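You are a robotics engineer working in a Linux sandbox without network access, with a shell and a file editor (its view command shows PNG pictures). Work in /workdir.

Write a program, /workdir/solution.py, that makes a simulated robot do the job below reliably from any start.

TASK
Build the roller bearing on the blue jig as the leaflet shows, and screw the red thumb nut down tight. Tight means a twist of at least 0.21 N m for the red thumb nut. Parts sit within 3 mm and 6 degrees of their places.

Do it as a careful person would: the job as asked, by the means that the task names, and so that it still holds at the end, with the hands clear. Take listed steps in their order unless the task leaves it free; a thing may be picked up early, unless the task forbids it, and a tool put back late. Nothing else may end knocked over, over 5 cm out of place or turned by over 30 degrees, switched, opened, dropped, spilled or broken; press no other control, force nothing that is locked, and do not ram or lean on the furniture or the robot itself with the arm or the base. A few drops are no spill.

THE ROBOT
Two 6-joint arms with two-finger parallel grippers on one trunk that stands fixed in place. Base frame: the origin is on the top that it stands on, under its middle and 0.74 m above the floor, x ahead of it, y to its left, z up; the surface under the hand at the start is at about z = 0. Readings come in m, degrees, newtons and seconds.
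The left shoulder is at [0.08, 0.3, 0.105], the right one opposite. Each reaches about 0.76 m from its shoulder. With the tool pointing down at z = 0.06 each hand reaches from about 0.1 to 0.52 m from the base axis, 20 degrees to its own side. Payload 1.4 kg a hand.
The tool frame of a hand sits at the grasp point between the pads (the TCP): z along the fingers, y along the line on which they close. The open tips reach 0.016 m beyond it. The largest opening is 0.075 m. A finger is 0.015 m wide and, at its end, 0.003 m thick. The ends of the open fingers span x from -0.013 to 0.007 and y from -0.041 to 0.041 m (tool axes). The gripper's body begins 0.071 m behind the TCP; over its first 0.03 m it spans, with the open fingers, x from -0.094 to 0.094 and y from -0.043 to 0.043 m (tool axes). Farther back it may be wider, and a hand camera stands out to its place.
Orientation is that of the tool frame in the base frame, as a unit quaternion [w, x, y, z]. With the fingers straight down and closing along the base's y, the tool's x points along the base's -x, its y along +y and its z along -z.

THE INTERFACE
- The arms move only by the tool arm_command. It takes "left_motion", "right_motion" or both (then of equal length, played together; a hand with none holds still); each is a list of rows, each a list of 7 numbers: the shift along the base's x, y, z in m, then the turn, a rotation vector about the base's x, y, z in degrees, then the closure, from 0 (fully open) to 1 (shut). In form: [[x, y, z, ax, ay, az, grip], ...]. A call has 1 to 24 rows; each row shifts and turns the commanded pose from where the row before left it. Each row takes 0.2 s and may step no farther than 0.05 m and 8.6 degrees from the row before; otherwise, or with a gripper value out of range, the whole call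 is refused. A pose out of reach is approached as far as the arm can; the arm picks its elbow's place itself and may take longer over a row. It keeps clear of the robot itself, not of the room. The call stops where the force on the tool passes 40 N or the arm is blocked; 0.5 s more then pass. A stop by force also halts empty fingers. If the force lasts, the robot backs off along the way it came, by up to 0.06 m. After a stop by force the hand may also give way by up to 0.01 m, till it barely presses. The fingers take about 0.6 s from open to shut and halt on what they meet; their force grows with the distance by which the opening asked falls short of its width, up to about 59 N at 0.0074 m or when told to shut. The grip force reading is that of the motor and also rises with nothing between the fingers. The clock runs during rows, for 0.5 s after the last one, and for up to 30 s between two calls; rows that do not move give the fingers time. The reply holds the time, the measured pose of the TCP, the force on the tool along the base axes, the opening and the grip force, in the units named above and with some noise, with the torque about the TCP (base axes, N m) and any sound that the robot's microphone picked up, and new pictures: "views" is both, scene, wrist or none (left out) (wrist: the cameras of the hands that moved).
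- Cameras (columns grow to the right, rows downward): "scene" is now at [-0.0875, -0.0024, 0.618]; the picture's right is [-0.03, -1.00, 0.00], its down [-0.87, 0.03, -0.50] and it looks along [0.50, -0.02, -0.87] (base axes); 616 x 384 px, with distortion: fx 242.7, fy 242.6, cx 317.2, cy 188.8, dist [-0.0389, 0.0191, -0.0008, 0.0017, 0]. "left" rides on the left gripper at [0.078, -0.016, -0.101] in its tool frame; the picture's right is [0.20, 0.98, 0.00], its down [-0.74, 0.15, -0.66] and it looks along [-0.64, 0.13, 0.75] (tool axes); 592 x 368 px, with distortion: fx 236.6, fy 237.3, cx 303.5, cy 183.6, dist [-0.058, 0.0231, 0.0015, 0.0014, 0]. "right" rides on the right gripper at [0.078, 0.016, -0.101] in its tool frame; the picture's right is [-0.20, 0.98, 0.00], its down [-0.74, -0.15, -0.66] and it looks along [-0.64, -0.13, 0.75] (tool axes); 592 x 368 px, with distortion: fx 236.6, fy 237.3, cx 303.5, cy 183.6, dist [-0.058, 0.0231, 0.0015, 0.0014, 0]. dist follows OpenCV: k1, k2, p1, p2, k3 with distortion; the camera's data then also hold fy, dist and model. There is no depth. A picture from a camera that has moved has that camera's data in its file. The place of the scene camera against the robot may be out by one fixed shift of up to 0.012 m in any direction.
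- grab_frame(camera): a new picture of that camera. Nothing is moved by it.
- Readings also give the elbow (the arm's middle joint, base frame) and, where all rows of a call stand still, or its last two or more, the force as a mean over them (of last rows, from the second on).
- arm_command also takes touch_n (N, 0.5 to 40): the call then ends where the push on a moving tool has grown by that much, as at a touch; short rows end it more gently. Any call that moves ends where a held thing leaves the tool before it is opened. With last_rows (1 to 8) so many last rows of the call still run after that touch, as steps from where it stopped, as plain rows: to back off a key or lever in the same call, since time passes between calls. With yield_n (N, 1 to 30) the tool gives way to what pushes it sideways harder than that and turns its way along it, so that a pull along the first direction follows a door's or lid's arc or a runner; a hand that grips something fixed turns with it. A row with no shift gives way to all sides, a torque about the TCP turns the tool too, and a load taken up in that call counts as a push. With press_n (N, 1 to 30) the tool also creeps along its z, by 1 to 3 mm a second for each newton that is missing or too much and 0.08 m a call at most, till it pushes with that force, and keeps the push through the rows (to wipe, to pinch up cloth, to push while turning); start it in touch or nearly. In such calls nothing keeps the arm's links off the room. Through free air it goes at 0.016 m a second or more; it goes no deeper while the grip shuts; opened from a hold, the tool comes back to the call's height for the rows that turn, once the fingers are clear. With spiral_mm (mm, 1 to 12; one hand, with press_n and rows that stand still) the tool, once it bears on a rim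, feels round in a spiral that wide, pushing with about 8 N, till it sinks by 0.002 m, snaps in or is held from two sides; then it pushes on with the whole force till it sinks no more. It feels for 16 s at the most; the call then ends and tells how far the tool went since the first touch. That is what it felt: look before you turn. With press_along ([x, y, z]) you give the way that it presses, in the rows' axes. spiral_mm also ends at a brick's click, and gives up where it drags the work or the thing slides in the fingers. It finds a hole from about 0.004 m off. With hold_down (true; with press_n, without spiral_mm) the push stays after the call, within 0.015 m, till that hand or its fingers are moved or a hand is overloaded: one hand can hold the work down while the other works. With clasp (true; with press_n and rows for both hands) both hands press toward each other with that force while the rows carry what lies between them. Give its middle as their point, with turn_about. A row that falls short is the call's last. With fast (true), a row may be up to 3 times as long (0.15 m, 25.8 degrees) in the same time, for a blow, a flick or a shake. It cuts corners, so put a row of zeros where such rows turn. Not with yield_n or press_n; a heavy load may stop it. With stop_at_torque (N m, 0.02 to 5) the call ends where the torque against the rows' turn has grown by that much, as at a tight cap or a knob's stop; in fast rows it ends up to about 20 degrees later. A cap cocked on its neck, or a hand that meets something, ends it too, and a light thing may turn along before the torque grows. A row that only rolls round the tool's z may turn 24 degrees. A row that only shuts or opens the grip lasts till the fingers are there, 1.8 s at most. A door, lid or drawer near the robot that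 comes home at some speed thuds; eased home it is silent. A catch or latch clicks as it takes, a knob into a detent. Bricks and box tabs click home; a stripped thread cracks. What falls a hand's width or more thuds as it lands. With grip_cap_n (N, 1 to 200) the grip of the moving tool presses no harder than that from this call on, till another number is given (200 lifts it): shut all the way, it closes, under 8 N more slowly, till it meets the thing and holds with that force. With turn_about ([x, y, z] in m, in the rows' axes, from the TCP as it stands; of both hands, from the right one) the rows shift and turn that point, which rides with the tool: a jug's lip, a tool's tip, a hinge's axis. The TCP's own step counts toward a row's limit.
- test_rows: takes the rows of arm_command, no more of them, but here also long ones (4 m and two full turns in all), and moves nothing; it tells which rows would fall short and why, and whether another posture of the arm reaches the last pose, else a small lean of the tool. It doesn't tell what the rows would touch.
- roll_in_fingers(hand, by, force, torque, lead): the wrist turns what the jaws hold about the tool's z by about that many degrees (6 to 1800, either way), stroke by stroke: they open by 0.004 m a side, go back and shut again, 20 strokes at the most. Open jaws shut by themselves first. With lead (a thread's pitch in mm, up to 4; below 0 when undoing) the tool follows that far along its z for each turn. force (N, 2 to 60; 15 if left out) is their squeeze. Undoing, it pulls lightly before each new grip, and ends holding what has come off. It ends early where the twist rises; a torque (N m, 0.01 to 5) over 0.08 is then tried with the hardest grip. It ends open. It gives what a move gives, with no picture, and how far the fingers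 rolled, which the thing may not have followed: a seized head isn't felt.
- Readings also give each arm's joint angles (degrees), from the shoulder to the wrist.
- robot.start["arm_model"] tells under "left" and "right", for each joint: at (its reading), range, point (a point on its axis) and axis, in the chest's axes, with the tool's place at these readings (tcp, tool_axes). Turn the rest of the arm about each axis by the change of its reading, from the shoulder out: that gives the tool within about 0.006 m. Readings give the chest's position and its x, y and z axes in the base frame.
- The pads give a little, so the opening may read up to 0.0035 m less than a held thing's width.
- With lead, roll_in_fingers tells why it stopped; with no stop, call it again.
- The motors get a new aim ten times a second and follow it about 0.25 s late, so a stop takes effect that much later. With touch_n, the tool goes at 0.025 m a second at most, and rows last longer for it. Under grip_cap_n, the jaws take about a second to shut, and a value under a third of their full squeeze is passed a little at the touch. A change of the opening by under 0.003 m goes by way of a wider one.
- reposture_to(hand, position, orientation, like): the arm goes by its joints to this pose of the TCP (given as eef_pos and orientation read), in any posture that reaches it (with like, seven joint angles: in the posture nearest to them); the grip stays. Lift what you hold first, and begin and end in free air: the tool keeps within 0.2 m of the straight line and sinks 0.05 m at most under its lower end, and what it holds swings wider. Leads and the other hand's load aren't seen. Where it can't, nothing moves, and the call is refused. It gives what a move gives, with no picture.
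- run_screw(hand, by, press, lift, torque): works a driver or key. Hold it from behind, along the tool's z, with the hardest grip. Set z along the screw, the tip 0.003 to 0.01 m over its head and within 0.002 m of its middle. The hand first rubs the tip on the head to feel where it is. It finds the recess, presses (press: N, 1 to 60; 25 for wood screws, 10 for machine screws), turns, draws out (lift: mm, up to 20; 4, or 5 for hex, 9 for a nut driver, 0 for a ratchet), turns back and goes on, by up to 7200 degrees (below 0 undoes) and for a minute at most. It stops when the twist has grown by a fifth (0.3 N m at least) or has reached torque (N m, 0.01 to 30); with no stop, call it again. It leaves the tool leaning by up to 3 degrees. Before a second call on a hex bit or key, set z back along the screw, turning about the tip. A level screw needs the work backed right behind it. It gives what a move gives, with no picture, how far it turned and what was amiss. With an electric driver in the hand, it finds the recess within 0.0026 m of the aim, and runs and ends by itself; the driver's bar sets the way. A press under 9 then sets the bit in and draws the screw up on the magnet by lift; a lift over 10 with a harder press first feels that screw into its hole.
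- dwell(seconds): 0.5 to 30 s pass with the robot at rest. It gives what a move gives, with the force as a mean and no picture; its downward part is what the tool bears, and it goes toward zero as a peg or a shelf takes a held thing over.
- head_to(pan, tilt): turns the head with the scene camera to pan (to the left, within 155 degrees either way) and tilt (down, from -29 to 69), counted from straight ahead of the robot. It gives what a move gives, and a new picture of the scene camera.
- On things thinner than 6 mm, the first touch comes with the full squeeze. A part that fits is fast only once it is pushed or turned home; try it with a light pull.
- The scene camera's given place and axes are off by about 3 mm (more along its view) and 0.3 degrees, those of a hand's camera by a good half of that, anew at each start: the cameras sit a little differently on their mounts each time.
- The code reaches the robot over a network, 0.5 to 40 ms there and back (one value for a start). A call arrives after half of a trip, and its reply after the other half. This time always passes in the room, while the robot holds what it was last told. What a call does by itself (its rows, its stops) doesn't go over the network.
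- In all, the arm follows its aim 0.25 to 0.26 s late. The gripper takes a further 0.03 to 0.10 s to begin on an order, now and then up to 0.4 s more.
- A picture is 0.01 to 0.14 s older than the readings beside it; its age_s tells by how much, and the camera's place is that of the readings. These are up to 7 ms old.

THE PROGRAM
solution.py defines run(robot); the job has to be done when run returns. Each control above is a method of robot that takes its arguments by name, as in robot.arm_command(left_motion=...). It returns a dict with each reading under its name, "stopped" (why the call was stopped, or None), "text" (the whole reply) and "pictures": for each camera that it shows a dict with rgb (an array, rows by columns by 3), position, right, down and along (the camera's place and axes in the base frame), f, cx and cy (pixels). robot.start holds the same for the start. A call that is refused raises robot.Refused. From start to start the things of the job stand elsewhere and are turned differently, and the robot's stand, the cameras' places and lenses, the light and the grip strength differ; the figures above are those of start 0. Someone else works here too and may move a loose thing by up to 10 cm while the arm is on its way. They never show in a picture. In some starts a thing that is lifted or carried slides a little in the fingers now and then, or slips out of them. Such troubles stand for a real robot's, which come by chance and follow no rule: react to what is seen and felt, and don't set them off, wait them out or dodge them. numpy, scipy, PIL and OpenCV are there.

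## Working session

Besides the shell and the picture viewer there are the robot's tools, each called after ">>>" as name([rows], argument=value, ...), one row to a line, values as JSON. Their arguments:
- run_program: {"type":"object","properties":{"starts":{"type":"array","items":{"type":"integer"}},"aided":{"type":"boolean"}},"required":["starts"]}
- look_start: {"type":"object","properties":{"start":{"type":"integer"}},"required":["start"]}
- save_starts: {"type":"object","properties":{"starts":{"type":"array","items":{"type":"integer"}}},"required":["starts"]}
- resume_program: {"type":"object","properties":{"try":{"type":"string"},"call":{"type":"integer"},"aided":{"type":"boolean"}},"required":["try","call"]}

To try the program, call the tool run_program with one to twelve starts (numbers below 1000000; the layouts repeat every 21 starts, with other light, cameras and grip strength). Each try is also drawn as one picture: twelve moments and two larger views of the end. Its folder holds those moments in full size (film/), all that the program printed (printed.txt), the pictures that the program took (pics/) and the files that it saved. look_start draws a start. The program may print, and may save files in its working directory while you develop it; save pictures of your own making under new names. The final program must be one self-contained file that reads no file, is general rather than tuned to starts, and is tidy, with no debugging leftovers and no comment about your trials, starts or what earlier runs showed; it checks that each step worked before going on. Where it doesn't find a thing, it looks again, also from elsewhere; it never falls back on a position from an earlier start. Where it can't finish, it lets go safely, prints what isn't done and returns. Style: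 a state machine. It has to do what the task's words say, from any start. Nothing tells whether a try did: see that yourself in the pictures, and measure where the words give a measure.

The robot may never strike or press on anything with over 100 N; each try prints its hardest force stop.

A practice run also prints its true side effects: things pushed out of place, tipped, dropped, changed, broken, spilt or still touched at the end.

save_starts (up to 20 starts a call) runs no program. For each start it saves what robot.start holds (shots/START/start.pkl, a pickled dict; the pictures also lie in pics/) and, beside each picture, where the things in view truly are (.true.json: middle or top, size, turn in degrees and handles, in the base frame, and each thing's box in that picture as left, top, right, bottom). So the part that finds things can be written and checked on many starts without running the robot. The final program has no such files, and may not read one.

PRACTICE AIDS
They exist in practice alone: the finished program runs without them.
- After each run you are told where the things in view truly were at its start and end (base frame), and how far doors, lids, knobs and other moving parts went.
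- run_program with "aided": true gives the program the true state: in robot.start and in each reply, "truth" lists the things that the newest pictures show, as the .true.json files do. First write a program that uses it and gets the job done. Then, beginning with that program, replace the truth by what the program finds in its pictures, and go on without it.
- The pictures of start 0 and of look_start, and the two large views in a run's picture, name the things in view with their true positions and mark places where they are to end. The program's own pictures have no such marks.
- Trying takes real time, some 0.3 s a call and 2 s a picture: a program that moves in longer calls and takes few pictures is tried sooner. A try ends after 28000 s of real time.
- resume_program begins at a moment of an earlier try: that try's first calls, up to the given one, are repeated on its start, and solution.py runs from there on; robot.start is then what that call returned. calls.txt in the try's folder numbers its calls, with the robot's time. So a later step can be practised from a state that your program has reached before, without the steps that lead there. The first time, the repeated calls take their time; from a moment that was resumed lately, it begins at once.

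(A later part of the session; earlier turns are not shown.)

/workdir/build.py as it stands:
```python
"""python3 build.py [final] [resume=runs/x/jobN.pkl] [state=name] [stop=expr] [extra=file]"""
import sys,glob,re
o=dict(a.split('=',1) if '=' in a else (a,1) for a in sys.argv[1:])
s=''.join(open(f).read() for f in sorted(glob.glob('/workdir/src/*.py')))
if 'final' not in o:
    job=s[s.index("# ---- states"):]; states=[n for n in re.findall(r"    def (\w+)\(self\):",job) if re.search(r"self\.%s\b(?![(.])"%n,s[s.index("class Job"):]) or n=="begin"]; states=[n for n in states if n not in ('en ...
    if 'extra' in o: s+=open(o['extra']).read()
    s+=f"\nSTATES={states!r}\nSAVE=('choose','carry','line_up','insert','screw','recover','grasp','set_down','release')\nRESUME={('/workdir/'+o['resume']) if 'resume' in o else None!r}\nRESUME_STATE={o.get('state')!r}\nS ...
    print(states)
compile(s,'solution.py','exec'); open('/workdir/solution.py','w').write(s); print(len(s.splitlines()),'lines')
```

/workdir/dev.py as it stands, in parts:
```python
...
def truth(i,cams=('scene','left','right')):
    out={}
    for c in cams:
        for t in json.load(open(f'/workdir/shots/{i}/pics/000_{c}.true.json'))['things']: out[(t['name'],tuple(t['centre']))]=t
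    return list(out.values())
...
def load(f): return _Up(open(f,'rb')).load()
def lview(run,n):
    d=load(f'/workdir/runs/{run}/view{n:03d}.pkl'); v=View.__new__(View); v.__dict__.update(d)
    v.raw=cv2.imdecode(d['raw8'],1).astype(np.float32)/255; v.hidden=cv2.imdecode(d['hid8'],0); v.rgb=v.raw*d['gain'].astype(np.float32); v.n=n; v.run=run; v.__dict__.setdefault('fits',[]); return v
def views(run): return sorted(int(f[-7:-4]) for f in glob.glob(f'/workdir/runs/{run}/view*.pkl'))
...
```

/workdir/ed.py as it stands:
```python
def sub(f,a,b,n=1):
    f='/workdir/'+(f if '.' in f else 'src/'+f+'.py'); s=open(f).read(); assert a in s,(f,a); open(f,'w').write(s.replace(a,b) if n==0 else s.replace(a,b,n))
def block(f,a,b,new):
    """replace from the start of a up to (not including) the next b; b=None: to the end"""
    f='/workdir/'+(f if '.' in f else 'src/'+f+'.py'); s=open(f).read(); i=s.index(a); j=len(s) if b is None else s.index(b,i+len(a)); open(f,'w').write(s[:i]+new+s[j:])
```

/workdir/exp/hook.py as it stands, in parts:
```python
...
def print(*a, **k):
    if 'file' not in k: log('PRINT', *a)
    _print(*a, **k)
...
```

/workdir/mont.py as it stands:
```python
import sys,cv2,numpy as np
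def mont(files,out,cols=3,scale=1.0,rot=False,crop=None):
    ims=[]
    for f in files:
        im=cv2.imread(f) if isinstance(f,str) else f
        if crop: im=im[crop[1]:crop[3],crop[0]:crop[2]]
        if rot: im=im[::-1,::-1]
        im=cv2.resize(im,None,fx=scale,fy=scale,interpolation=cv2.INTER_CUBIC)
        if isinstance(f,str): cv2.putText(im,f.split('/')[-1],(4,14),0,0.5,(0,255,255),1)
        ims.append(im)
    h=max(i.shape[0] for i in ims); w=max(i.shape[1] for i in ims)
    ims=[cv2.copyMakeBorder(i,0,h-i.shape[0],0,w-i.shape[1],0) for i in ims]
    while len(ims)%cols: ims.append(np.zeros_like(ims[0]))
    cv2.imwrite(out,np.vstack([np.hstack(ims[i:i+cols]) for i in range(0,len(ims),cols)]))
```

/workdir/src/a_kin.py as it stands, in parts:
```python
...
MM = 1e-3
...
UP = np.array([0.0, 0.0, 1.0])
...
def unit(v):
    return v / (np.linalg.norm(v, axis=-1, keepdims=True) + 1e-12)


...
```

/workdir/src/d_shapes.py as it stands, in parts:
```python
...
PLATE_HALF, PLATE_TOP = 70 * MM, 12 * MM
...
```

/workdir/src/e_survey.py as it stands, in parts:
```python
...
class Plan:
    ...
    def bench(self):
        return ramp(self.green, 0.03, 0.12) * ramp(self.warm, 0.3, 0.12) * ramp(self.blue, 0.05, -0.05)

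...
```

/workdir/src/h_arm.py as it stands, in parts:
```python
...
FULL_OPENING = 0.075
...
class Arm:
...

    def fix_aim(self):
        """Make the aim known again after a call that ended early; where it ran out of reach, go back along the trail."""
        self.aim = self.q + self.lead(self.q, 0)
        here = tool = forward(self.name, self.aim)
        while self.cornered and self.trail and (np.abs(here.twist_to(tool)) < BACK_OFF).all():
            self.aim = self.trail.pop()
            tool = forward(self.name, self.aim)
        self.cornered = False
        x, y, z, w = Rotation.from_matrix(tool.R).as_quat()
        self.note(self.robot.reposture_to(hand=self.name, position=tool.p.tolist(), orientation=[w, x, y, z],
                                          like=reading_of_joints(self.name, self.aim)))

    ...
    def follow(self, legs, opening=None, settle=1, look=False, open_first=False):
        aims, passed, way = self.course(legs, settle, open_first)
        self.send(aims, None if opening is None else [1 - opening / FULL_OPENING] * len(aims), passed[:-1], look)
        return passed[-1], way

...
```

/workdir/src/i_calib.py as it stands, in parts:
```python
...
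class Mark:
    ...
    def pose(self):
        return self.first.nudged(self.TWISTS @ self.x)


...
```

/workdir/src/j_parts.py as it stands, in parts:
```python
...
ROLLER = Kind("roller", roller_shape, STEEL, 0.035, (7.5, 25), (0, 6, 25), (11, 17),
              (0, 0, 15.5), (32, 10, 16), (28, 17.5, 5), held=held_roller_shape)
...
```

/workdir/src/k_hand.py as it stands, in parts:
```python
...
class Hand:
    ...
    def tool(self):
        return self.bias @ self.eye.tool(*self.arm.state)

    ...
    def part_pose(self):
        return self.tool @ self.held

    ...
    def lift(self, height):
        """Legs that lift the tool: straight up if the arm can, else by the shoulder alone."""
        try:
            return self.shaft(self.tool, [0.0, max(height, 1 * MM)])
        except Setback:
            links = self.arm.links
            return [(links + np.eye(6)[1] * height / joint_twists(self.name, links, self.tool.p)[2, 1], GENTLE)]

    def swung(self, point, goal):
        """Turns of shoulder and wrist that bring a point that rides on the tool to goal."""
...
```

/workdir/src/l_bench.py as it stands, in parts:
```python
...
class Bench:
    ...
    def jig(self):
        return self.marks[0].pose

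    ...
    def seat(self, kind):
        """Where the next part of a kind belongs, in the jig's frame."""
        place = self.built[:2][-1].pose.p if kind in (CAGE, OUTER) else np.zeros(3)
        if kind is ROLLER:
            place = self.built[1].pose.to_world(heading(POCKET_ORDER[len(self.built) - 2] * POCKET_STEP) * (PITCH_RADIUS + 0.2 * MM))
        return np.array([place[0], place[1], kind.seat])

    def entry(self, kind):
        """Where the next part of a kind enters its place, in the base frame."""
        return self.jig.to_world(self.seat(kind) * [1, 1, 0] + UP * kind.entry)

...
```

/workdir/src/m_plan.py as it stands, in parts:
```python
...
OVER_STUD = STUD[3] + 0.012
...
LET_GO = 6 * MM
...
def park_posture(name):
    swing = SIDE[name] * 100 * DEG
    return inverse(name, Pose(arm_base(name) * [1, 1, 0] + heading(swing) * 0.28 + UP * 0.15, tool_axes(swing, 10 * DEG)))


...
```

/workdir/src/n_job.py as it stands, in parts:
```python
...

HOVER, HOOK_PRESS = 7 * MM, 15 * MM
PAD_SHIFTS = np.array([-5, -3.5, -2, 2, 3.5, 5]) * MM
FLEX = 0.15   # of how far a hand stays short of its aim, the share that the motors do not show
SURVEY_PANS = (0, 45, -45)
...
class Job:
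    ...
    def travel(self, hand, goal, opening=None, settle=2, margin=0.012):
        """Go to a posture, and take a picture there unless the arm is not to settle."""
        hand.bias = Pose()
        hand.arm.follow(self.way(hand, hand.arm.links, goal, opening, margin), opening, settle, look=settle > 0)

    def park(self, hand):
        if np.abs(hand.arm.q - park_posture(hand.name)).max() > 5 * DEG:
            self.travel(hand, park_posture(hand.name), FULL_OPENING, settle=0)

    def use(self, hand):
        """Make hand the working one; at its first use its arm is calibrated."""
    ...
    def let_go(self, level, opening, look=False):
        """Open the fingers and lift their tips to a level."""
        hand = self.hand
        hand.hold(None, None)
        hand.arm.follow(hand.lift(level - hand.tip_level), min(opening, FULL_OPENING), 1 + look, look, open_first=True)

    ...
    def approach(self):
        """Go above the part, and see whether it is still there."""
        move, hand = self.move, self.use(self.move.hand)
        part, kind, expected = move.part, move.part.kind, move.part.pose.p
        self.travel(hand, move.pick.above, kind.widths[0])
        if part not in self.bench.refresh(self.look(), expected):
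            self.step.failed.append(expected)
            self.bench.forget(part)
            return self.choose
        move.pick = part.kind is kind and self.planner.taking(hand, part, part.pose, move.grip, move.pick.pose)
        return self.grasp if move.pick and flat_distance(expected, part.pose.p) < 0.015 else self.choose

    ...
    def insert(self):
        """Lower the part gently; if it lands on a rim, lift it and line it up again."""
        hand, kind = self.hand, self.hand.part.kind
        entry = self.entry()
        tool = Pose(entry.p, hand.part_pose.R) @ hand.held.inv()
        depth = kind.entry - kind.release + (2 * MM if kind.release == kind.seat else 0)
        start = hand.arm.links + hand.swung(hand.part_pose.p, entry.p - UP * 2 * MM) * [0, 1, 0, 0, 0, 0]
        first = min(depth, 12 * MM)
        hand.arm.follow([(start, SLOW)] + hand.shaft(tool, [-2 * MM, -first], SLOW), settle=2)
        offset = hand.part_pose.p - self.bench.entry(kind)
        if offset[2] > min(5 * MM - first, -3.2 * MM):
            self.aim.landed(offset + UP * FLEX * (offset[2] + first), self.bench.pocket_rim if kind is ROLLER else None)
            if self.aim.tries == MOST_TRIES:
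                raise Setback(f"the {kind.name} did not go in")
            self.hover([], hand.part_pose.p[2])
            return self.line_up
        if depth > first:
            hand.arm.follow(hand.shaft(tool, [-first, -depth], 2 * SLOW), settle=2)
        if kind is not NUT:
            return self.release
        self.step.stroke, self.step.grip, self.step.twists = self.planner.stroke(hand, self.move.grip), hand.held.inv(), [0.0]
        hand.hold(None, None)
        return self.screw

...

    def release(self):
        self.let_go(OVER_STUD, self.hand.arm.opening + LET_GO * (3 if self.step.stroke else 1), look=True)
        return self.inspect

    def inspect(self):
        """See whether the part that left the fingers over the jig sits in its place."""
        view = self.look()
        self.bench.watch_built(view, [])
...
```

```bash
cd /workdir && cat > exp/q19.py <<'E'
# tip level at roller release against neighbours' tilt afterwards
import sys,re; sys.path.insert(0,'/workdir')
from dev import *
rows=[]
for run in sys.argv[1:]:
    V=views(run)
    for f in sorted(glob.glob(f'/workdir/runs/{run}/job*.pkl'),key=lambda f:int(re.findall(r'job(\d+)',f)[0])):
        try: job,name,n=load(f)
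        except Exception as e: continue
        if name!='release' or job.bench.next_kind is not ROLLER: continue
        h=job.hand; h.arm.reply=h.arm.reply
        try: tip=(h.tip_level-PLATE_TOP)*1e3; foot=(h.part_pose.p[2]-PLATE_TOP)*1e3
        except Exception as e: print(e); continue
        nb=len(job.bench.built)
        def tilts(v):
            T=v.truth['things'] if isinstance(v.truth,dict) else v.truth
            c=v.jig.p[:2]
            return sorted(t['tilt'] for t in T if t['name']=='bearing roller' and np.hypot(*(np.array(t['centre'][:2])-c))<0.05 and t['centre'][2]<0.036 and t['tilt']>2)
        a=[k for k in V if k<=n][-1]; b=[k for k in V if k>n]
        if not b: continue
        ta,tb=tilts(lview(run,a)),tilts(lview(run,b[0]))
        out=unit((h.part_pose.p-job.bench.jig.p)*[1,1,0]); ang=np.degrees(np.arccos(abs(h.tool.R[:,1]@out)))
        rows.append((tip,foot,nb-2,ang,run,n,ta,tb))
rows.sort()
print(len(rows),'tip pct',np.percentile([r[0] for r in rows],[0,5,25,50,75,95,100]),'foot',np.percentile([r[1] for r in rows],[0,5,25,50,75,95,100]))
for r in rows:
    if r[0]<31 or len(r[7])>len(r[6]): print('tip %.1f foot %.1f k %d ang %.0f'%r[:4],*r[4:])
E
python3 exp/q19.py $(ls runs | grep -E '^(035|037|038|039)')
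```

```text
357 tip pct [27.2498 30.2642 32.0133 32.8761 33.7606 35.4689 40.1762] foot [13.6776 15.5503 16.7769 17.4672 18.2051 19.3199 22.3304]
tip 27.2 foot 17.0 k 8 ang 87 039_start113 204 [5] [17, 18]
tip 27.6 foot 14.2 k 0 ang 74 039_start8 82 [] []
tip 28.6 foot 13.8 k 10 ang 90 035_start116 245 [] [10, 12]
tip 28.6 foot 13.7 k 6 ang 90 037_start125 157 [] []
tip 29.3 foot 16.6 k 3 ang 76 035_start129 106 [] []
tip 29.4 foot 14.2 k 0 ang 77 039_start113 95 [] []
tip 29.5 foot 15.1 k 11 ang 75 039_start129 416 [] []
tip 29.5 foot 18.3 k 6 ang 61 037_start120 128 [] []
tip 29.7 foot 14.9 k 0 ang 77 037_start129 62 [] []
tip 29.7 foot 15.1 k 6 ang 88 037_start117 180 [] [6]
tip 29.7 foot 15.2 k 0 ang 74 037_start109 74 [] []
tip 29.8 foot 16.4 k 6 ang 88 035_start117 164 [] []
tip 29.9 foot 14.9 k 10 ang 60 037_start124 242 [] []
tip 30.0 foot 14.5 k 8 ang 90 037_start125 184 [] [8]
tip 30.1 foot 15.3 k 11 ang 76 039_start130 289 [] [4]
tip 30.2 foot 16.7 k 10 ang 48 035_start129 284 [] []
tip 30.2 foot 17.4 k 2 ang 72 035_start118 94 [] []
tip 30.3 foot 16.2 k 0 ang 74 037_start120 50 [] []
tip 30.3 foot 15.0 k 3 ang 89 039_start130 149 [] []
tip 30.5 foot 15.9 k 11 ang 88 037_start123 294 [] []
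tip 30.6 foot 16.5 k 7 ang 74 039_start129 304 [] []
tip 30.6 foot 17.7 k 6 ang 46 037_start106 149 [] []
tip 30.6 foot 18.5 k 3 ang 75 037_start125 103 [] []
tip 30.7 foot 15.3 k 0 ang 89 039_start139 58 [] []
tip 30.7 foot 15.1 k 10 ang 61 039_start131 261 [] []
tip 30.7 foot 17.5 k 8 ang 73 037_start122 151 [] []
tip 30.8 foot 15.9 k 11 ang 59 037_start122 213 [] []
tip 30.9 foot 16.2 k 3 ang 74 039_start113 140 [] []
tip 30.9 foot 15.7 k 3 ang 89 037_start109 108 [] []
tip 30.9 foot 17.2 k 4 ang 74 039_start131 130 [] []
tip 30.9 foot 14.3 k 9 ang 2 037_start122 170 [] []
tip 31.0 foot 15.9 k 0 ang 73 035_start129 70 [] []
tip 31.0 foot 16.7 k 11 ang 65 039_start117 371 [] []
tip 31.0 foot 16.5 k 4 ang 89 039_start113 152 [] [5]
tip 32.8 foot 18.6 k 5 ang 44 039_start8 154 [] [9]
tip 32.8 foot 17.7 k 5 ang 58 037_start106 132 [] [6]
tip 32.9 foot 16.0 k 4 ang 74 039_start130 162 [] [6]
tip 33.2 foot 18.4 k 6 ang 60 037_start124 169 [] [8]
tip 33.3 foot 17.7 k 8 ang 62 035_start117 214 [] [5]
tip 33.8 foot 18.0 k 4 ang 74 039_start139 123 [] [6]
tip 34.1 foot 19.2 k 4 ang 74 037_start123 116 [] [3]
tip 34.1 foot 18.3 k 4 ang 75 037_start124 141 [] [4]
```

```bash
cd /workdir && cat > exp/e59.py <<'E'
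from ed import *
sub('n_job','''            self.travel(hand, park_posture(hand.name), FULL_OPENING, settle=0)
''','''            self.travel(hand, park_posture(hand.name), FULL_OPENING, settle=0)
        hand.arm.forget_aim()
''')
sub('h_arm','''    def fix_aim(self):
        """Make the aim known again after a call that ended early; where it ran out of reach, go back along the trail."""
''','''    def forget_aim(self):
        """Have the aim set anew before the next move; a stop of either arm may change it."""
        self.aim = None

    def fix_aim(self):
        """Make the aim known; where the arm ran out of reach, go back along the trail."""
''')
sub('n_job','''        part, kind, expected = move.part, move.part.kind, move.part.pose.p
''','''        part, kind, expected = move.part, move.part.kind, move.part.pose.p
        if self.step.setbacks:
            hand.arm.forget_aim()
''')
sub('n_job','''        start = hand.arm.links + hand.swung(hand.part_pose.p, entry.p - UP * 2 * MM) * [0, 1, 0, 0, 0, 0]
        first = min(depth, 12 * MM)
''','''        if kind is ROLLER:
            depth = np.clip(hand.tip_level - (hand.part_pose.p - entry.p)[2] - OVER_ROLLERS, 7.5 * MM, depth)
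        start = hand.arm.links + hand.swung(hand.part_pose.p, entry.p - UP * 2 * MM) * [0, 1, 0, 0, 0, 0]
        first = min(depth, (12 + 2 * self.aim.tries) * MM)
''')
sub('n_job','''    def release(self):
        self.let_go(OVER_STUD, self.hand.arm.opening + LET_GO * (3 if self.step.stroke else 1), look=True)
''','''    def release(self):
        """Let go; beside a roller the fingers open only above its neighbours, which they would tip."""
        hand = self.hand
        if self.bench.next_kind is ROLLER and hand.tip_level < OVER_ROLLERS - 3 * MM:
            hand.arm.follow(hand.lift(OVER_ROLLERS - 1 * MM - hand.tip_level), settle=2)
        self.let_go(OVER_STUD, hand.arm.opening + LET_GO * (3 if self.step.stroke else 1), look=True)
''')
sub('n_job','''HOVER, HOOK_PRESS = 7 * MM, 15 * MM
''','''HOVER, HOOK_PRESS = 7 * MM, 15 * MM
OVER_ROLLERS = ROLLER.seat + ROLLER.height + 4.5 * MM
''')
E
python3 -c "exec(open('exp/e59.py').read())" && python3 build.py
```

```text
['begin', 'survey', 'search', 'choose', 'draw_near', 'approach', 'grasp', 'set_down', 'carry', 'line_up', 'insert', 'screw', 'regrip', 'release', 'inspect', 'press', 'recover', 'finish', 'give_up']
2672 lines
```

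>>> run_program(starts=[8,134,140,141,142,143,144,145,146,147,148,149], aided=true)

```text
start 8: the program ran to its end; ended at 1414 s after 576 calls; force stops 0; side effects: none; picture: runs/040_start8/film.png
truly, at the start (base frame, m): bearing roller middle [0.573, -0.084, 0.013], turned -121.0 degrees; bearing roller middle [0.359, -0.223, 0.013], turned 51.0 degrees; bearing roller middle [0.528, 0.066, 0.013], turned 119.0 degrees; bearing roller middle [0.084, -0.027, 0.013], turned -139.0 degrees; bearing roller middle [0.213, 0.132, 0.013], turned -180.0 degrees; bearing roller middle [0.465, 0.163, 0.013], turned 42.0 degrees; bearing roller middle [0.315, -0.24, 0.013], turned 45.0 degrees; bearing roller middle [0.34, -0.183, 0.013], turned 155.0 degrees; bearing roller middle [0.375, -0.161, 0.013], turned 174.0 degrees; bearing roller middle [0.168, -0.229, 0.013], turned -65.0 degrees; bearing roller middle [0.214, -0.253, 0.013], turned 102.0 degrees; bearing roller middle [0.472, -0.2, 0.013], turned 52.0 degrees; ribbed inner ring middle [0.626, 0.06, 0.016], turned -59.0 degrees; brass cage middle [0.543, -0.209, 0.013], turned 93.0 degrees; wide outer ring middle [0.802, -0.09, 0.018], turned -46.0 degrees; thin angle ring middle [0.748, 0.12, 0.007], turned 81.0 degrees
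truly, at the end (base frame, m): bearing roller middle [0.438, -0.088, 0.03], turned 21.0 degrees; bearing roller middle [0.451, -0.102, 0.03], turned 162.0 degrees; bearing roller middle [0.469, -0.034, 0.03], turned 49.0 degrees; bearing roller middle [0.45, -0.039, 0.03], turned -66.0 degrees; bearing roller middle [0.469, -0.106, 0.03], turned -39.0 degrees; wide outer ring middle [0.47, -0.07, 0.03], turned -85.0 degrees; thin angle ring middle [0.47, -0.07, 0.05], turned -95.0 degrees; clamp disc middle [0.469, -0.07, 0.062], turned -91.0 degrees; red thumb nut middle [0.47, -0.07, 0.075], turned -107.0 degrees
Setback: the right arm stopped: stopped in row 10 (right hand): the held thing left the tool; the commanded pose is now the measured one
Setback: the thumb nut did not go in
The bearing is built and the thumb nut is tight.
calls 576 built 18

start 134: the program ran to its end; ended at 1458 s after 630 calls; force stops 0; side effects: none; picture: runs/040_start134/film.png
truly, at the start (base frame, m): bearing roller middle [0.573, -0.084, 0.013], turned -121.0 degrees; bearing roller middle [0.359, -0.223, 0.013], turned 51.0 degrees; bearing roller middle [0.528, 0.066, 0.013], turned 119.0 degrees; bearing roller middle [0.084, -0.027, 0.013], turned -139.0 degrees; bearing roller middle [0.213, 0.132, 0.013], turned -180.0 degrees; bearing roller middle [0.465, 0.163, 0.013], turned 42.0 degrees; bearing roller middle [0.315, -0.24, 0.013], turned 45.0 degrees; bearing roller middle [0.34, -0.183, 0.013], turned 155.0 degrees; bearing roller middle [0.375, -0.161, 0.013], turned 174.0 degrees; bearing roller middle [0.168, -0.229, 0.013], turned -65.0 degrees; bearing roller middle [0.214, -0.253, 0.013], turned 102.0 degrees; bearing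 roller middle [0.472, -0.2, 0.013], turned 52.0 degrees; ribbed inner ring middle [0.626, 0.06, 0.016], turned -59.0 degrees; brass cage middle [0.543, -0.209, 0.013], turned 93.0 degrees; wide outer ring middle [0.802, -0.09, 0.018], turned -46.0 degrees; thin angle ring middle [0.748, 0.12, 0.007], turned 81.0 degrees
truly, at the end (base frame, m): bearing roller middle [0.452, -0.102, 0.03], turned -6.0 degrees; bearing roller middle [0.438, -0.053, 0.03], turned 26.0 degrees; bearing roller middle [0.438, -0.089, 0.03], turned 0.0 degrees; bearing roller middle [0.468, -0.034, 0.03], turned 49.0 degrees; bearing roller middle [0.47, -0.107, 0.03], turned 68.0 degrees; bearing roller middle [0.45, -0.039, 0.03], turned 85.0 degrees; bearing roller middle [0.434, -0.071, 0.03], turned -173.0 degrees; wide outer ring middle [0.469, -0.07, 0.03], turned -71.0 degrees; thin angle ring middle [0.47, -0.07, 0.05], turned -95.0 degrees; clamp disc middle [0.47, -0.07, 0.062], turned -91.0 degrees; red thumb nut middle [0.47, -0.07, 0.075], turned -105.0 degrees
Setback: the cage has shifted in the fingers
Setback: the fingers missed the roller
Setback: the right arm stopped: stopped in row 10 (right hand): the held thing left the tool; the commanded pose is now the measured one
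Setback: the roller has shifted in the fingers
The bearing is built and the thumb nut is tight.
calls 630 built 18

start 140: the program ran to its end; ended at 903 s after 403 calls; force stops 0; side effects: none; picture: runs/040_start140/film.png
truly, at the start (base frame, m): bearing roller middle [0.141, 0.106, 0.013], turned 82.0 degrees; bearing roller middle [0.306, -0.045, 0.013], turned 161.0 degrees; bearing roller middle [0.348, 0.001, 0.013], turned -50.0 degrees; bearing roller middle [0.467, 0.034, 0.013], turned -168.0 degrees; bearing roller middle [0.518, 0.214, 0.013], turned -137.0 degrees; bearing roller middle [0.297, 0.218, 0.013], turned 104.0 degrees; bearing roller middle [0.393, 0.013, 0.013], turned 160.0 degrees; bearing roller middle [0.084, -0.109, 0.013], turned -169.0 degrees; bearing roller middle [0.565, 0.276, 0.013], turned 63.0 degrees; bearing roller middle [0.38, -0.081, 0.013], turned 118.0 degrees; bearing roller middle [0.27, -0.149, 0.013], turned -115.0 degrees; bearing roller middle [0.247, 0.243, 0.013], turned 35.0 degrees; ribbed inner ring middle [0.609, 0.2, 0.016], turned 149.0 degrees; brass cage middle [0.356, 0.3, 0.013], turned -17.0 degrees; wide outer ring middle [0.674, 0.395, 0.018], turned -66.0 degrees; thin angle ring middle [0.406, 0.487, 0.007], turned -23.0 degrees
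truly, at the end (base frame, m): bearing roller middle [0.355, 0.116, 0.03], turned 38.0 degrees; bearing roller middle [0.355, 0.167, 0.03], turned 136.0 degrees; bearing roller middle [0.407, 0.168, 0.03], turned 26.0 degrees; bearing roller middle [0.371, 0.176, 0.03], turned -169.0 degrees; bearing roller middle [0.417, 0.133, 0.03], turned -61.0 degrees; bearing roller middle [0.39, 0.177, 0.03], turned 149.0 degrees; bearing roller middle [0.372, 0.106, 0.03], turned 69.0 degrees; bearing roller middle [0.407, 0.116, 0.03], turned -121.0 degrees; bearing roller middle [0.417, 0.152, 0.03], turned -161.0 degrees; bearing roller middle [0.347, 0.132, 0.03], turned 149.0 degrees; bearing roller middle [0.391, 0.106, 0.03], turned 4.0 degrees; bearing roller middle [0.347, 0.151, 0.03], turned -11.0 degrees; ribbed inner ring middle [0.382, 0.141, 0.028], turned 138.0 degrees; brass cage middle [0.381, 0.142, 0.025], turned -45.0 degrees; wide outer ring middle [0.383, 0.141, 0.03], turned -84.0 degrees; thin angle ring middle [0.382, 0.142, 0.05], turned -83.0 degrees
Setback: the fingers missed the roller
The bearing is built and the thumb nut is tight.
calls 403 built 18

start 141: the program ran to its end; ended at 1326 s after 491 calls; force stops 0; side effects: none; picture: runs/040_start141/film.png
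truly, at the start (base frame, m): bearing roller middle [0.422, 0.043, 0.013], turned -132.0 degrees; bearing roller middle [0.452, 0.104, 0.013], turned -160.0 degrees; bearing roller middle [0.125, -0.081, 0.013], turned -171.0 degrees; bearing roller middle [0.454, -0.08, 0.013], turned -60.0 degrees; bearing roller middle [0.484, 0.206, 0.013], turned -61.0 degrees; bearing roller middle [0.208, -0.051, 0.013], turned 10.0 degrees; bearing roller middle [0.221, 0.115, 0.013], turned -138.0 degrees; bearing roller middle [0.374, 0.035, 0.013], turned -66.0 degrees; bearing roller middle [0.155, 0.081, 0.013], turned -178.0 degrees; bearing roller middle [0.413, -0.148, 0.013], turned -45.0 degrees; bearing roller middle [0.365, 0.255, 0.013], turned 177.0 degrees; bearing roller middle [0.478, 0.053, 0.013], turned 127.0 degrees; ribbed inner ring middle [0.236, 0.309, 0.016], turned 5.0 degrees; brass cage middle [0.132, 0.162, 0.013], turned 146.0 degrees; wide outer ring middle [0.448, 0.474, 0.018], turned 34.0 degrees; thin angle ring middle [0.291, 0.462, 0.007], turned -107.0 degrees
truly, at the end (base frame, m): bearing roller middle [0.287, 0.103, 0.03], turned -161.0 degrees; bearing roller middle [0.302, 0.152, 0.03], turned 6.0 degrees; bearing roller middle [0.318, 0.084, 0.03], turned -156.0 degrees; bearing roller middle [0.3, 0.089, 0.03], turned -135.0 degrees; bearing roller middle [0.289, 0.139, 0.03], turned -60.0 degrees; bearing roller middle [0.32, 0.157, 0.03], turned -18.0 degrees; bearing roller middle [0.283, 0.121, 0.03], turned -128.0 degrees; bearing roller middle [0.337, 0.088, 0.03], turned -165.0 degrees; bearing roller middle [0.351, 0.101, 0.03], turned 91.0 degrees; bearing roller middle [0.351, 0.138, 0.03], turned -153.0 degrees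; bearing roller middle [0.338, 0.151, 0.03], turned -53.0 degrees; ribbed inner ring middle [0.32, 0.12, 0.028], turned -56.0 degrees; brass cage middle [0.319, 0.121, 0.025], turned 119.0 degrees; wide outer ring middle [0.32, 0.12, 0.03], turned -24.0 degrees; thin angle ring middle [0.32, 0.12, 0.05], turned 178.0 degrees; clamp disc middle [0.319, 0.12, 0.062], turned 78.0 degrees
Setback: the fingers missed the roller
Setback: the roller slipped out
Setback: the left arm stopped: stopped in row 11 (left hand): the held thing left the tool; the commanded pose is now the measured one
The bearing is built and the thumb nut is tight.
calls 491 built 18

start 142: the program ran to its end; ended at 917 s after 382 calls; force stops 0; side effects: none; picture: runs/040_start142/film.png
truly, at the start (base frame, m): bearing roller middle [0.162, 0.069, 0.013], turned 107.0 degrees; bearing roller middle [0.542, -0.213, 0.013], turned 110.0 degrees; bearing roller middle [0.169, 0.119, 0.013], turned -12.0 degrees; bearing roller middle [0.444, -0.016, 0.013], turned 128.0 degrees; bearing roller middle [0.453, 0.022, 0.013], turned -19.0 degrees; bearing roller middle [0.591, -0.19, 0.013], turned 16.0 degrees; bearing roller middle [0.098, -0.038, 0.013], turned 65.0 degrees; bearing roller middle [0.386, -0.081, 0.013], turned -85.0 degrees; bearing roller middle [0.41, -0.164, 0.013], turned 157.0 degrees; bearing roller middle [0.353, -0.377, 0.013], turned -48.0 degrees; bearing roller middle [0.252, 0.132, 0.013], turned 178.0 degrees; bearing roller middle [0.295, -0.37, 0.013], turned 20.0 degrees; ribbed inner ring middle [0.175, -0.042, 0.016], turned -59.0 degrees; brass cage middle [0.388, 0.194, 0.013], turned -144.0 degrees; wide outer ring middle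 [0.404, 0.399, 0.018], turned 40.0 degrees; thin angle ring middle [0.235, 0.292, 0.007], turned -113.0 degrees
truly, at the end (base frame, m): bearing roller middle [0.32, 0.056, 0.03], turned -132.0 degrees; bearing roller middle [0.288, 0.039, 0.03], turned 104.0 degrees; bearing roller middle [0.283, 0.021, 0.03], turned -102.0 degrees; bearing roller middle [0.288, 0.003, 0.03], turned -79.0 degrees; bearing roller middle [0.351, 0.038, 0.03], turned -80.0 degrees; bearing roller middle [0.351, 0.001, 0.03], turned 60.0 degrees; bearing roller middle [0.318, -0.016, 0.03], turned 65.0 degrees; bearing roller middle [0.302, 0.052, 0.03], turned 151.0 degrees; bearing roller middle [0.3, -0.011, 0.03], turned -115.0 degrees; bearing roller middle [0.337, -0.012, 0.03], turned -78.0 degrees; bearing roller middle [0.356, 0.02, 0.03], turned -153.0 degrees; bearing roller middle [0.338, 0.052, 0.03], turned 94.0 degrees; ribbed inner ring middle [0.32, 0.02, 0.028], turned -30.0 degrees; brass cage middle [0.319, 0.02, 0.025], turned -151.0 degrees; wide outer ring middle [0.32, 0.02, 0.03], turned -18.0 degrees; thin angle ring middle [0.32, 0.02, 0.05], turned -172.0 degrees
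The bearing is built and the thumb nut is tight.
calls 382 built 18

start 143: the program ran to its end; ended at 1130 s after 459 calls; force stops 0; side effects: none; picture: runs/040_start143/film.png
truly, at the start (base frame, m): bearing roller middle [0.536, -0.191, 0.013], turned 81.0 degrees; bearing roller middle [0.22, 0.027, 0.013], turned 107.0 degrees; bearing roller middle [0.201, 0.157, 0.013], turned 23.0 degrees; bearing roller middle [0.208, 0.096, 0.013], turned -76.0 degrees; bearing roller middle [0.246, 0.221, 0.013], turned 151.0 degrees; bearing roller middle [0.463, 0.088, 0.013], turned 158.0 degrees; bearing roller middle [0.425, -0.128, 0.013], turned 165.0 degrees; bearing roller middle [0.2, -0.219, 0.013], turned -32.0 degrees; bearing roller middle [0.165, -0.092, 0.013], turned -86.0 degrees; bearing roller middle [0.486, 0.04, 0.013], turned -147.0 degrees; bearing roller middle [0.139, 0.042, 0.013], turned 171.0 degrees; bearing roller middle [0.442, 0.034, 0.013], turned 47.0 degrees; ribbed inner ring middle [0.262, 0.293, 0.016], turned -85.0 degrees; brass cage middle [0.441, -0.045, 0.013], turned 174.0 degrees; wide outer ring middle [0.41, 0.285, 0.018], turned -170.0 degrees; thin angle ring middle [0.318, 0.434, 0.007], turned 107.0 degrees
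truly, at the end (base frame, m): bearing roller middle [0.318, 0.156, 0.03], turned 142.0 degrees; bearing roller middle [0.289, 0.101, 0.03], turned -150.0 degrees; bearing roller middle [0.32, 0.084, 0.03], turned 92.0 degrees; bearing roller middle [0.338, 0.089, 0.03], turned -139.0 degrees; bearing roller middle [0.302, 0.087, 0.03], turned -74.0 degrees; bearing roller middle [0.287, 0.137, 0.03], turned 134.0 degrees; bearing roller middle [0.283, 0.118, 0.03], turned -162.0 degrees; bearing roller middle [0.337, 0.152, 0.03], turned 169.0 degrees; bearing roller middle [0.351, 0.139, 0.03], turned -95.0 degrees; bearing roller middle [0.3, 0.151, 0.03], turned -86.0 degrees; ribbed inner ring middle [0.32, 0.12, 0.028], turned -115.0 degrees; brass cage middle [0.319, 0.119, 0.025], turned 62.0 degrees; wide outer ring middle [0.319, 0.12, 0.03], turned 157.0 degrees; thin angle ring middle [0.32, 0.12, 0.05], turned 47.0 degrees; clamp disc middle [0.319, 0.12, 0.062], turned -133.0 degrees; red thumb nut middle [0.32, 0.12, 0.075], turned -22.0 degrees
The bearing is built and the thumb nut is tight.
calls 459 built 18

start 144: the program ran to its end; ended at 1260 s after 503 calls; force stops 0; side effects: none; picture: runs/040_start144/film.png
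truly, at the start (base frame, m): bearing roller middle [0.083, 0.11, 0.013], turned 174.0 degrees; bearing roller middle [0.438, 0.241, 0.013], turned 178.0 degrees; bearing roller middle [0.213, 0.254, 0.013], turned 127.0 degrees; bearing roller middle [0.227, 0.027, 0.013], turned -75.0 degrees; bearing roller middle [0.46, -0.253, 0.013], turned 44.0 degrees; bearing roller middle [0.204, -0.182, 0.013], turned -117.0 degrees; bearing roller middle [0.186, 0.094, 0.013], turned 23.0 degrees; bearing roller middle [0.174, 0.032, 0.013], turned -86.0 degrees; bearing roller middle [0.475, -0.061, 0.013], turned 17.0 degrees; bearing roller middle [0.469, -0.097, 0.013], turned -2.0 degrees; bearing roller middle [0.28, -0.278, 0.013], turned -44.0 degrees; bearing roller middle [0.3, 0.016, 0.013], turned -55.0 degrees; ribbed inner ring middle [0.188, 0.361, 0.016], turned -172.0 degrees; brass cage middle [0.346, 0.32, 0.013], turned -141.0 degrees; wide outer ring middle [0.38, 0.51, 0.018], turned 50.0 degrees; thin angle ring middle [0.097, 0.461, 0.007], turned 73.0 degrees
truly, at the end (base frame, m): bearing roller middle [0.284, 0.12, 0.03], turned 100.0 degrees; bearing roller middle [0.319, 0.084, 0.03], turned 163.0 degrees; bearing roller middle [0.301, 0.151, 0.03], turned 128.0 degrees; bearing roller middle [0.319, 0.157, 0.03], turned 45.0 degrees; bearing roller middle [0.301, 0.089, 0.03], turned 97.0 degrees; bearing roller middle [0.338, 0.089, 0.03], turned 20.0 degrees; bearing roller middle [0.288, 0.102, 0.03], turned -35.0 degrees; bearing roller middle [0.351, 0.139, 0.03], turned 5.0 degrees; bearing roller middle [0.288, 0.138, 0.03], turned 30.0 degrees; bearing roller middle [0.337, 0.153, 0.03], turned 122.0 degrees; bearing roller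 middle [0.356, 0.121, 0.03], turned -9.0 degrees; ribbed inner ring middle [0.32, 0.12, 0.028], turned 98.0 degrees; brass cage middle [0.319, 0.121, 0.025], turned -180.0 degrees; wide outer ring middle [0.319, 0.121, 0.03], turned -9.0 degrees; thin angle ring middle [0.32, 0.12, 0.05], turned -22.0 degrees; clamp disc middle [0.319, 0.12, 0.062], turned -72.0 degrees
Setback: the fingers missed the roller
Setback: the left arm stopped: stopped in row 16 (left hand): the held thing left the tool; the commanded pose is now the measured one
Setback: the left arm stopped: stopped in row 13 (left hand): the held thing left the tool; the commanded pose is now the measured one
The bearing is built and the thumb nut is tight.
calls 503 built 18

start 145: the program ran to its end; ended at 961 s after 410 calls; force stops 0; side effects: none; picture: runs/040_start145/film.png
truly, at the start (base frame, m): bearing roller middle [0.15, 0.25, 0.013], turned -176.0 degrees; bearing roller middle [0.352, 0.018, 0.013], turned -69.0 degrees; bearing roller middle [0.235, 0.011, 0.013], turned 64.0 degrees; bearing roller middle [0.307, -0.215, 0.013], turned -169.0 degrees; bearing roller middle [0.22, 0.21, 0.013], turned -164.0 degrees; bearing roller middle [0.186, -0.006, 0.013], turned 104.0 degrees; bearing roller middle [0.428, 0.249, 0.013], turned 170.0 degrees; bearing roller middle [0.467, -0.026, 0.013], turned 155.0 degrees; bearing roller middle [0.185, -0.156, 0.013], turned -40.0 degrees; bearing roller middle [0.456, 0.141, 0.013], turned -177.0 degrees; bearing roller middle [0.182, 0.078, 0.013], turned -92.0 degrees; bearing roller middle [0.234, -0.215, 0.013], turned 30.0 degrees; ribbed inner ring middle [0.447, 0.078, 0.016], turned 99.0 degrees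; brass cage middle [0.333, 0.254, 0.013], turned -177.0 degrees; wide outer ring middle [0.345, 0.384, 0.018], turned -65.0 degrees; clamp disc middle [0.47, -0.147, 0.005], turned -107.0 degrees
truly, at the end (base frame, m): bearing roller middle [0.337, 0.152, 0.03], turned -146.0 degrees; bearing roller middle [0.351, 0.139, 0.03], turned -8.0 degrees; bearing roller middle [0.356, 0.121, 0.03], turned 110.0 degrees; bearing roller middle [0.288, 0.138, 0.03], turned -3.0 degrees; bearing roller middle [0.319, 0.156, 0.03], turned -74.0 degrees; bearing roller middle [0.283, 0.12, 0.03], turned 42.0 degrees; bearing roller middle [0.32, 0.084, 0.03], turned 95.0 degrees; bearing roller middle [0.352, 0.103, 0.03], turned 98.0 degrees; bearing roller middle [0.338, 0.089, 0.03], turned 80.0 degrees; bearing roller middle [0.288, 0.102, 0.03], turned 138.0 degrees; bearing roller middle [0.301, 0.151, 0.03], turned 58.0 degrees; bearing roller middle [0.301, 0.089, 0.03], turned 150.0 degrees; ribbed inner ring middle [0.32, 0.12, 0.028], turned -157.0 degrees; brass cage middle [0.319, 0.121, 0.025], turned -149.0 degrees; wide outer ring middle [0.319, 0.121, 0.03], turned -113.0 degrees; thin angle ring middle [0.32, 0.12, 0.05], turned 123.0 degrees
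The bearing is built and the thumb nut is tight.
calls 410 built 18

start 146: the program ran to its end; ended at 1011 s after 426 calls; force stops 0; side effects: none; picture: runs/040_start146/film.png
truly, at the start (base frame, m): bearing roller middle [0.208, -0.353, 0.013], turned 32.0 degrees; bearing roller middle [0.177, -0.087, 0.013], turned 35.0 degrees; bearing roller middle [0.171, -0.188, 0.013], turned -176.0 degrees; bearing roller middle [0.197, -0.13, 0.013], turned -109.0 degrees; bearing roller middle [0.312, -0.381, 0.013], turned 128.0 degrees; bearing roller middle [0.076, 0.069, 0.013], turned -119.0 degrees; bearing roller middle [0.443, 0.011, 0.013], turned -40.0 degrees; bearing roller middle [0.31, -0.342, 0.013], turned 4.0 degrees; bearing roller middle [0.462, -0.138, 0.013], turned -59.0 degrees; bearing roller middle [0.467, 0.079, 0.013], turned 145.0 degrees; bearing roller middle [0.148, -0.024, 0.013], turned -33.0 degrees; bearing roller middle [0.394, -0.263, 0.013], turned -63.0 degrees; ribbed inner ring middle [0.153, 0.157, 0.016], turned 54.0 degrees; brass cage middle [0.436, 0.188, 0.013], turned -113.0 degrees; wide outer ring middle [0.228, 0.316, 0.018], turned 175.0 degrees; thin angle ring middle [0.297, 0.196, 0.007], turned 164.0 degrees
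truly, at the end (base frame, m): bearing roller middle [0.351, 0.002, 0.03], turned -137.0 degrees; bearing roller middle [0.356, 0.02, 0.03], turned 106.0 degrees; bearing roller middle [0.301, -0.011, 0.03], turned -176.0 degrees; bearing roller middle [0.32, 0.057, 0.03], turned -64.0 degrees; bearing roller middle [0.302, 0.052, 0.03], turned -84.0 degrees; bearing roller middle [0.351, 0.038, 0.03], turned -90.0 degrees; bearing roller middle [0.287, 0.002, 0.03], turned 123.0 degrees; bearing roller middle [0.338, -0.011, 0.03], turned -25.0 degrees; bearing roller middle [0.338, 0.052, 0.03], turned 168.0 degrees; bearing roller middle [0.319, -0.016, 0.03], turned -172.0 degrees; bearing roller middle [0.283, 0.021, 0.03], turned -128.0 degrees; bearing roller middle [0.288, 0.039, 0.03], turned 41.0 degrees; ribbed inner ring middle [0.32, 0.02, 0.028], turned 54.0 degrees; brass cage middle [0.319, 0.021, 0.025], turned -90.0 degrees; wide outer ring middle [0.32, 0.02, 0.03], turned 87.0 degrees; thin angle ring middle [0.32, 0.02, 0.05], turned 149.0 degrees
Setback: the right arm stopped: stopped in row 14 (right hand): the held thing left the tool; the commanded pose is now the measured one
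The bearing is built and the thumb nut is tight.
calls 426 built 18

start 147: the program ran to its end; ended at 989 s after 425 calls; force stops 0; side effects: none; picture: runs/040_start147/film.png
truly, at the start (base frame, m): bearing roller middle [0.371, 0.034, 0.013], turned -11.0 degrees; bearing roller middle [0.405, -0.027, 0.013], turned 166.0 degrees; bearing roller middle [0.161, -0.002, 0.013], turned 150.0 degrees; bearing roller middle [0.151, -0.265, 0.013], turned 159.0 degrees; bearing roller middle [0.386, -0.158, 0.013], turned 7.0 degrees; bearing roller middle [0.286, 0.178, 0.013], turned -119.0 degrees; bearing roller middle [0.143, -0.141, 0.013], turned 156.0 degrees; bearing roller middle [0.356, -0.216, 0.013], turned -36.0 degrees; bearing roller middle [0.521, -0.222, 0.013], turned 149.0 degrees; bearing roller middle [0.12, -0.034, 0.013], turned 118.0 degrees; bearing roller middle [0.264, -0.31, 0.013], turned -114.0 degrees; bearing roller middle [0.119, 0.108, 0.013], turned -142.0 degrees; ribbed inner ring middle [0.157, 0.18, 0.016], turned 170.0 degrees; brass cage middle [0.299, 0.31, 0.013], turned 5.0 degrees; wide outer ring middle [0.414, 0.465, 0.018], turned -38.0 degrees; clamp disc middle [0.41, 0.102, 0.005], turned -79.0 degrees
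truly, at the end (base frame, m): bearing roller middle [0.27, 0.034, 0.03], turned -35.0 degrees; bearing roller middle [0.251, 0.101, 0.03], turned 30.0 degrees; bearing roller middle [0.269, 0.107, 0.03], turned -74.0 degrees; bearing roller middle [0.289, 0.039, 0.03], turned -56.0 degrees; bearing roller middle [0.306, 0.071, 0.03], turned -108.0 degrees; bearing roller middle [0.239, 0.052, 0.03], turned 170.0 degrees; bearing roller middle [0.287, 0.102, 0.03], turned -116.0 degrees; bearing roller middle [0.239, 0.088, 0.03], turned -16.0 degrees; bearing roller middle [0.301, 0.089, 0.03], turned -151.0 degrees; bearing roller middle [0.251, 0.038, 0.03], turned -101.0 degrees; bearing roller middle [0.234, 0.07, 0.03], turned 144.0 degrees; ribbed inner ring middle [0.27, 0.07, 0.028], turned 155.0 degrees; brass cage middle [0.27, 0.071, 0.025], turned -89.0 degrees; wide outer ring middle [0.271, 0.07, 0.03], turned -115.0 degrees; thin angle ring middle [0.27, 0.07, 0.05], turned 19.0 degrees; clamp disc middle [0.269, 0.07, 0.062], turned -49.0 degrees
Setback: the fingers missed the roller
The bearing is built and the thumb nut is tight.
calls 425 built 18

start 148: the program ran to its end; ended at 638 s after 141 calls; force stops 0; side effects: none; picture: runs/040_start148/film.png
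truly, at the start (base frame, m): bearing roller middle [0.2, -0.022, 0.013], turned 37.0 degrees; bearing roller middle [0.229, 0.047, 0.013], turned 94.0 degrees; bearing roller middle [0.439, -0.025, 0.013], turned 6.0 degrees; bearing roller middle [0.551, -0.164, 0.013], turned 70.0 degrees; bearing roller middle [0.398, -0.084, 0.013], turned 27.0 degrees; bearing roller middle [0.108, 0.003, 0.013], turned 28.0 degrees; bearing roller middle [0.115, 0.147, 0.013], turned -97.0 degrees; bearing roller middle [0.411, -0.265, 0.013], turned -48.0 degrees; bearing roller middle [0.24, -0.23, 0.013], turned 154.0 degrees; bearing roller middle [0.297, 0.017, 0.013], turned -137.0 degrees; bearing roller middle [0.158, -0.03, 0.013], turned 67.0 degrees; bearing roller middle [0.402, -0.215, 0.013], turned -143.0 degrees; ribbed inner ring middle [0.194, 0.2, 0.016], turned -9.0 degrees; brass cage middle [0.35, 0.315, 0.013], turned -83.0 degrees; wide outer ring middle [0.374, 0.475, 0.018], turned 77.0 degrees; thin angle ring middle [0.221, 0.383, 0.007], turned 82.0 degrees
truly, at the end (base frame, m): bearing roller middle [0.2, -0.022, 0.013], turned 37.0 degrees; bearing roller middle [0.229, 0.047, 0.013], turned 94.0 degrees; bearing roller middle [0.439, -0.025, 0.013], turned 6.0 degrees; bearing roller middle [0.551, -0.164, 0.013], turned 70.0 degrees; bearing roller middle [0.398, -0.084, 0.013], turned 27.0 degrees; bearing roller middle [0.108, 0.003, 0.013], turned 28.0 degrees; bearing roller middle [0.115, 0.147, 0.013], turned -97.0 degrees; bearing roller middle [0.411, -0.265, 0.013], turned -48.0 degrees; bearing roller middle [0.24, -0.23, 0.013], turned 154.0 degrees; bearing roller middle [0.297, 0.017, 0.013], turned -137.0 degrees;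 bearing roller middle [0.158, -0.03, 0.013], turned 67.0 degrees; bearing roller middle [0.402, -0.215, 0.013], turned -143.0 degrees; ribbed inner ring middle [0.32, 0.12, 0.028], turned -24.0 degrees; brass cage middle [0.319, 0.12, 0.025], turned 105.0 degrees; thin angle ring middle [0.221, 0.383, 0.007], turned 82.0 degrees; clamp disc middle [0.446, 0.068, 0.005], turned 135.0 degrees
Setback: the left arm stopped: stopped in row 12 (left hand): the held thing left the tool; the commanded pose is now the measured one
Not done: cage, roller, roller, roller, roller, roller, roller, roller, roller, roller, roller, roller, roller, outer ring, angle ring, clamp disc, thumb nut
calls 141 built 1

start 149: the program ran to its end; ended at 993 s after 408 calls; force stops 0; side effects: none; picture: runs/040_start149/film.png
truly, at the start (base frame, m): bearing roller middle [0.459, -0.132, 0.013], turned -45.0 degrees; bearing roller middle [0.151, -0.349, 0.013], turned -13.0 degrees; bearing roller middle [0.53, -0.526, 0.013], turned 161.0 degrees; bearing roller middle [0.11, -0.182, 0.013], turned -136.0 degrees; bearing roller middle [0.347, -0.599, 0.013], turned 31.0 degrees; bearing roller middle [0.211, -0.536, 0.013], turned -65.0 degrees; bearing roller middle [0.459, -0.299, 0.013], turned -171.0 degrees; bearing roller middle [0.202, -0.377, 0.013], turned -124.0 degrees; bearing roller middle [0.401, -0.508, 0.013], turned 14.0 degrees; bearing roller middle [0.472, -0.067, 0.013], turned -57.0 degrees; bearing roller middle [0.21, -0.207, 0.013], turned 124.0 degrees; bearing roller middle [0.38, -0.589, 0.013], turned 91.0 degrees; ribbed inner ring middle [0.183, 0.17, 0.016], turned -85.0 degrees; brass cage middle [0.172, -0.04, 0.013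], turned -47.0 degrees; wide outer ring middle [0.382, 0.097, 0.018], turned 98.0 degrees; thin angle ring middle [0.385, -0.046, 0.007], turned -66.0 degrees
truly, at the end (base frame, m): bearing roller middle [0.302, -0.212, 0.03], turned -43.0 degrees; bearing roller middle [0.288, -0.163, 0.03], turned -50.0 degrees; bearing roller middle [0.336, -0.148, 0.03], turned -105.0 degrees; bearing roller middle [0.3, -0.149, 0.03], turned -157.0 degrees; bearing roller middle [0.283, -0.181, 0.03], turned 71.0 degrees; bearing roller middle [0.318, -0.144, 0.03], turned 120.0 degrees; bearing roller middle [0.289, -0.199, 0.03], turned 107.0 degrees; brass cage middle [0.319, -0.18, 0.025], turned -58.0 degrees; wide outer ring middle [0.32, -0.18, 0.03], turned 155.0 degrees; thin angle ring middle [0.32, -0.18, 0.05], turned -82.0 degrees; clamp disc middle [0.319, -0.18, 0.062], turned 170.0 degrees; red thumb nut middle [0.32, -0.18, 0.075], turned 128.0 degrees; roller rack middle [0.3, -0.4, 0.006], turned -90.0 degrees
Setback: the fingers missed the roller
Setback: the fingers missed the fallen roller
The bearing is built and the thumb nut is tight.
calls 408 built 18
```

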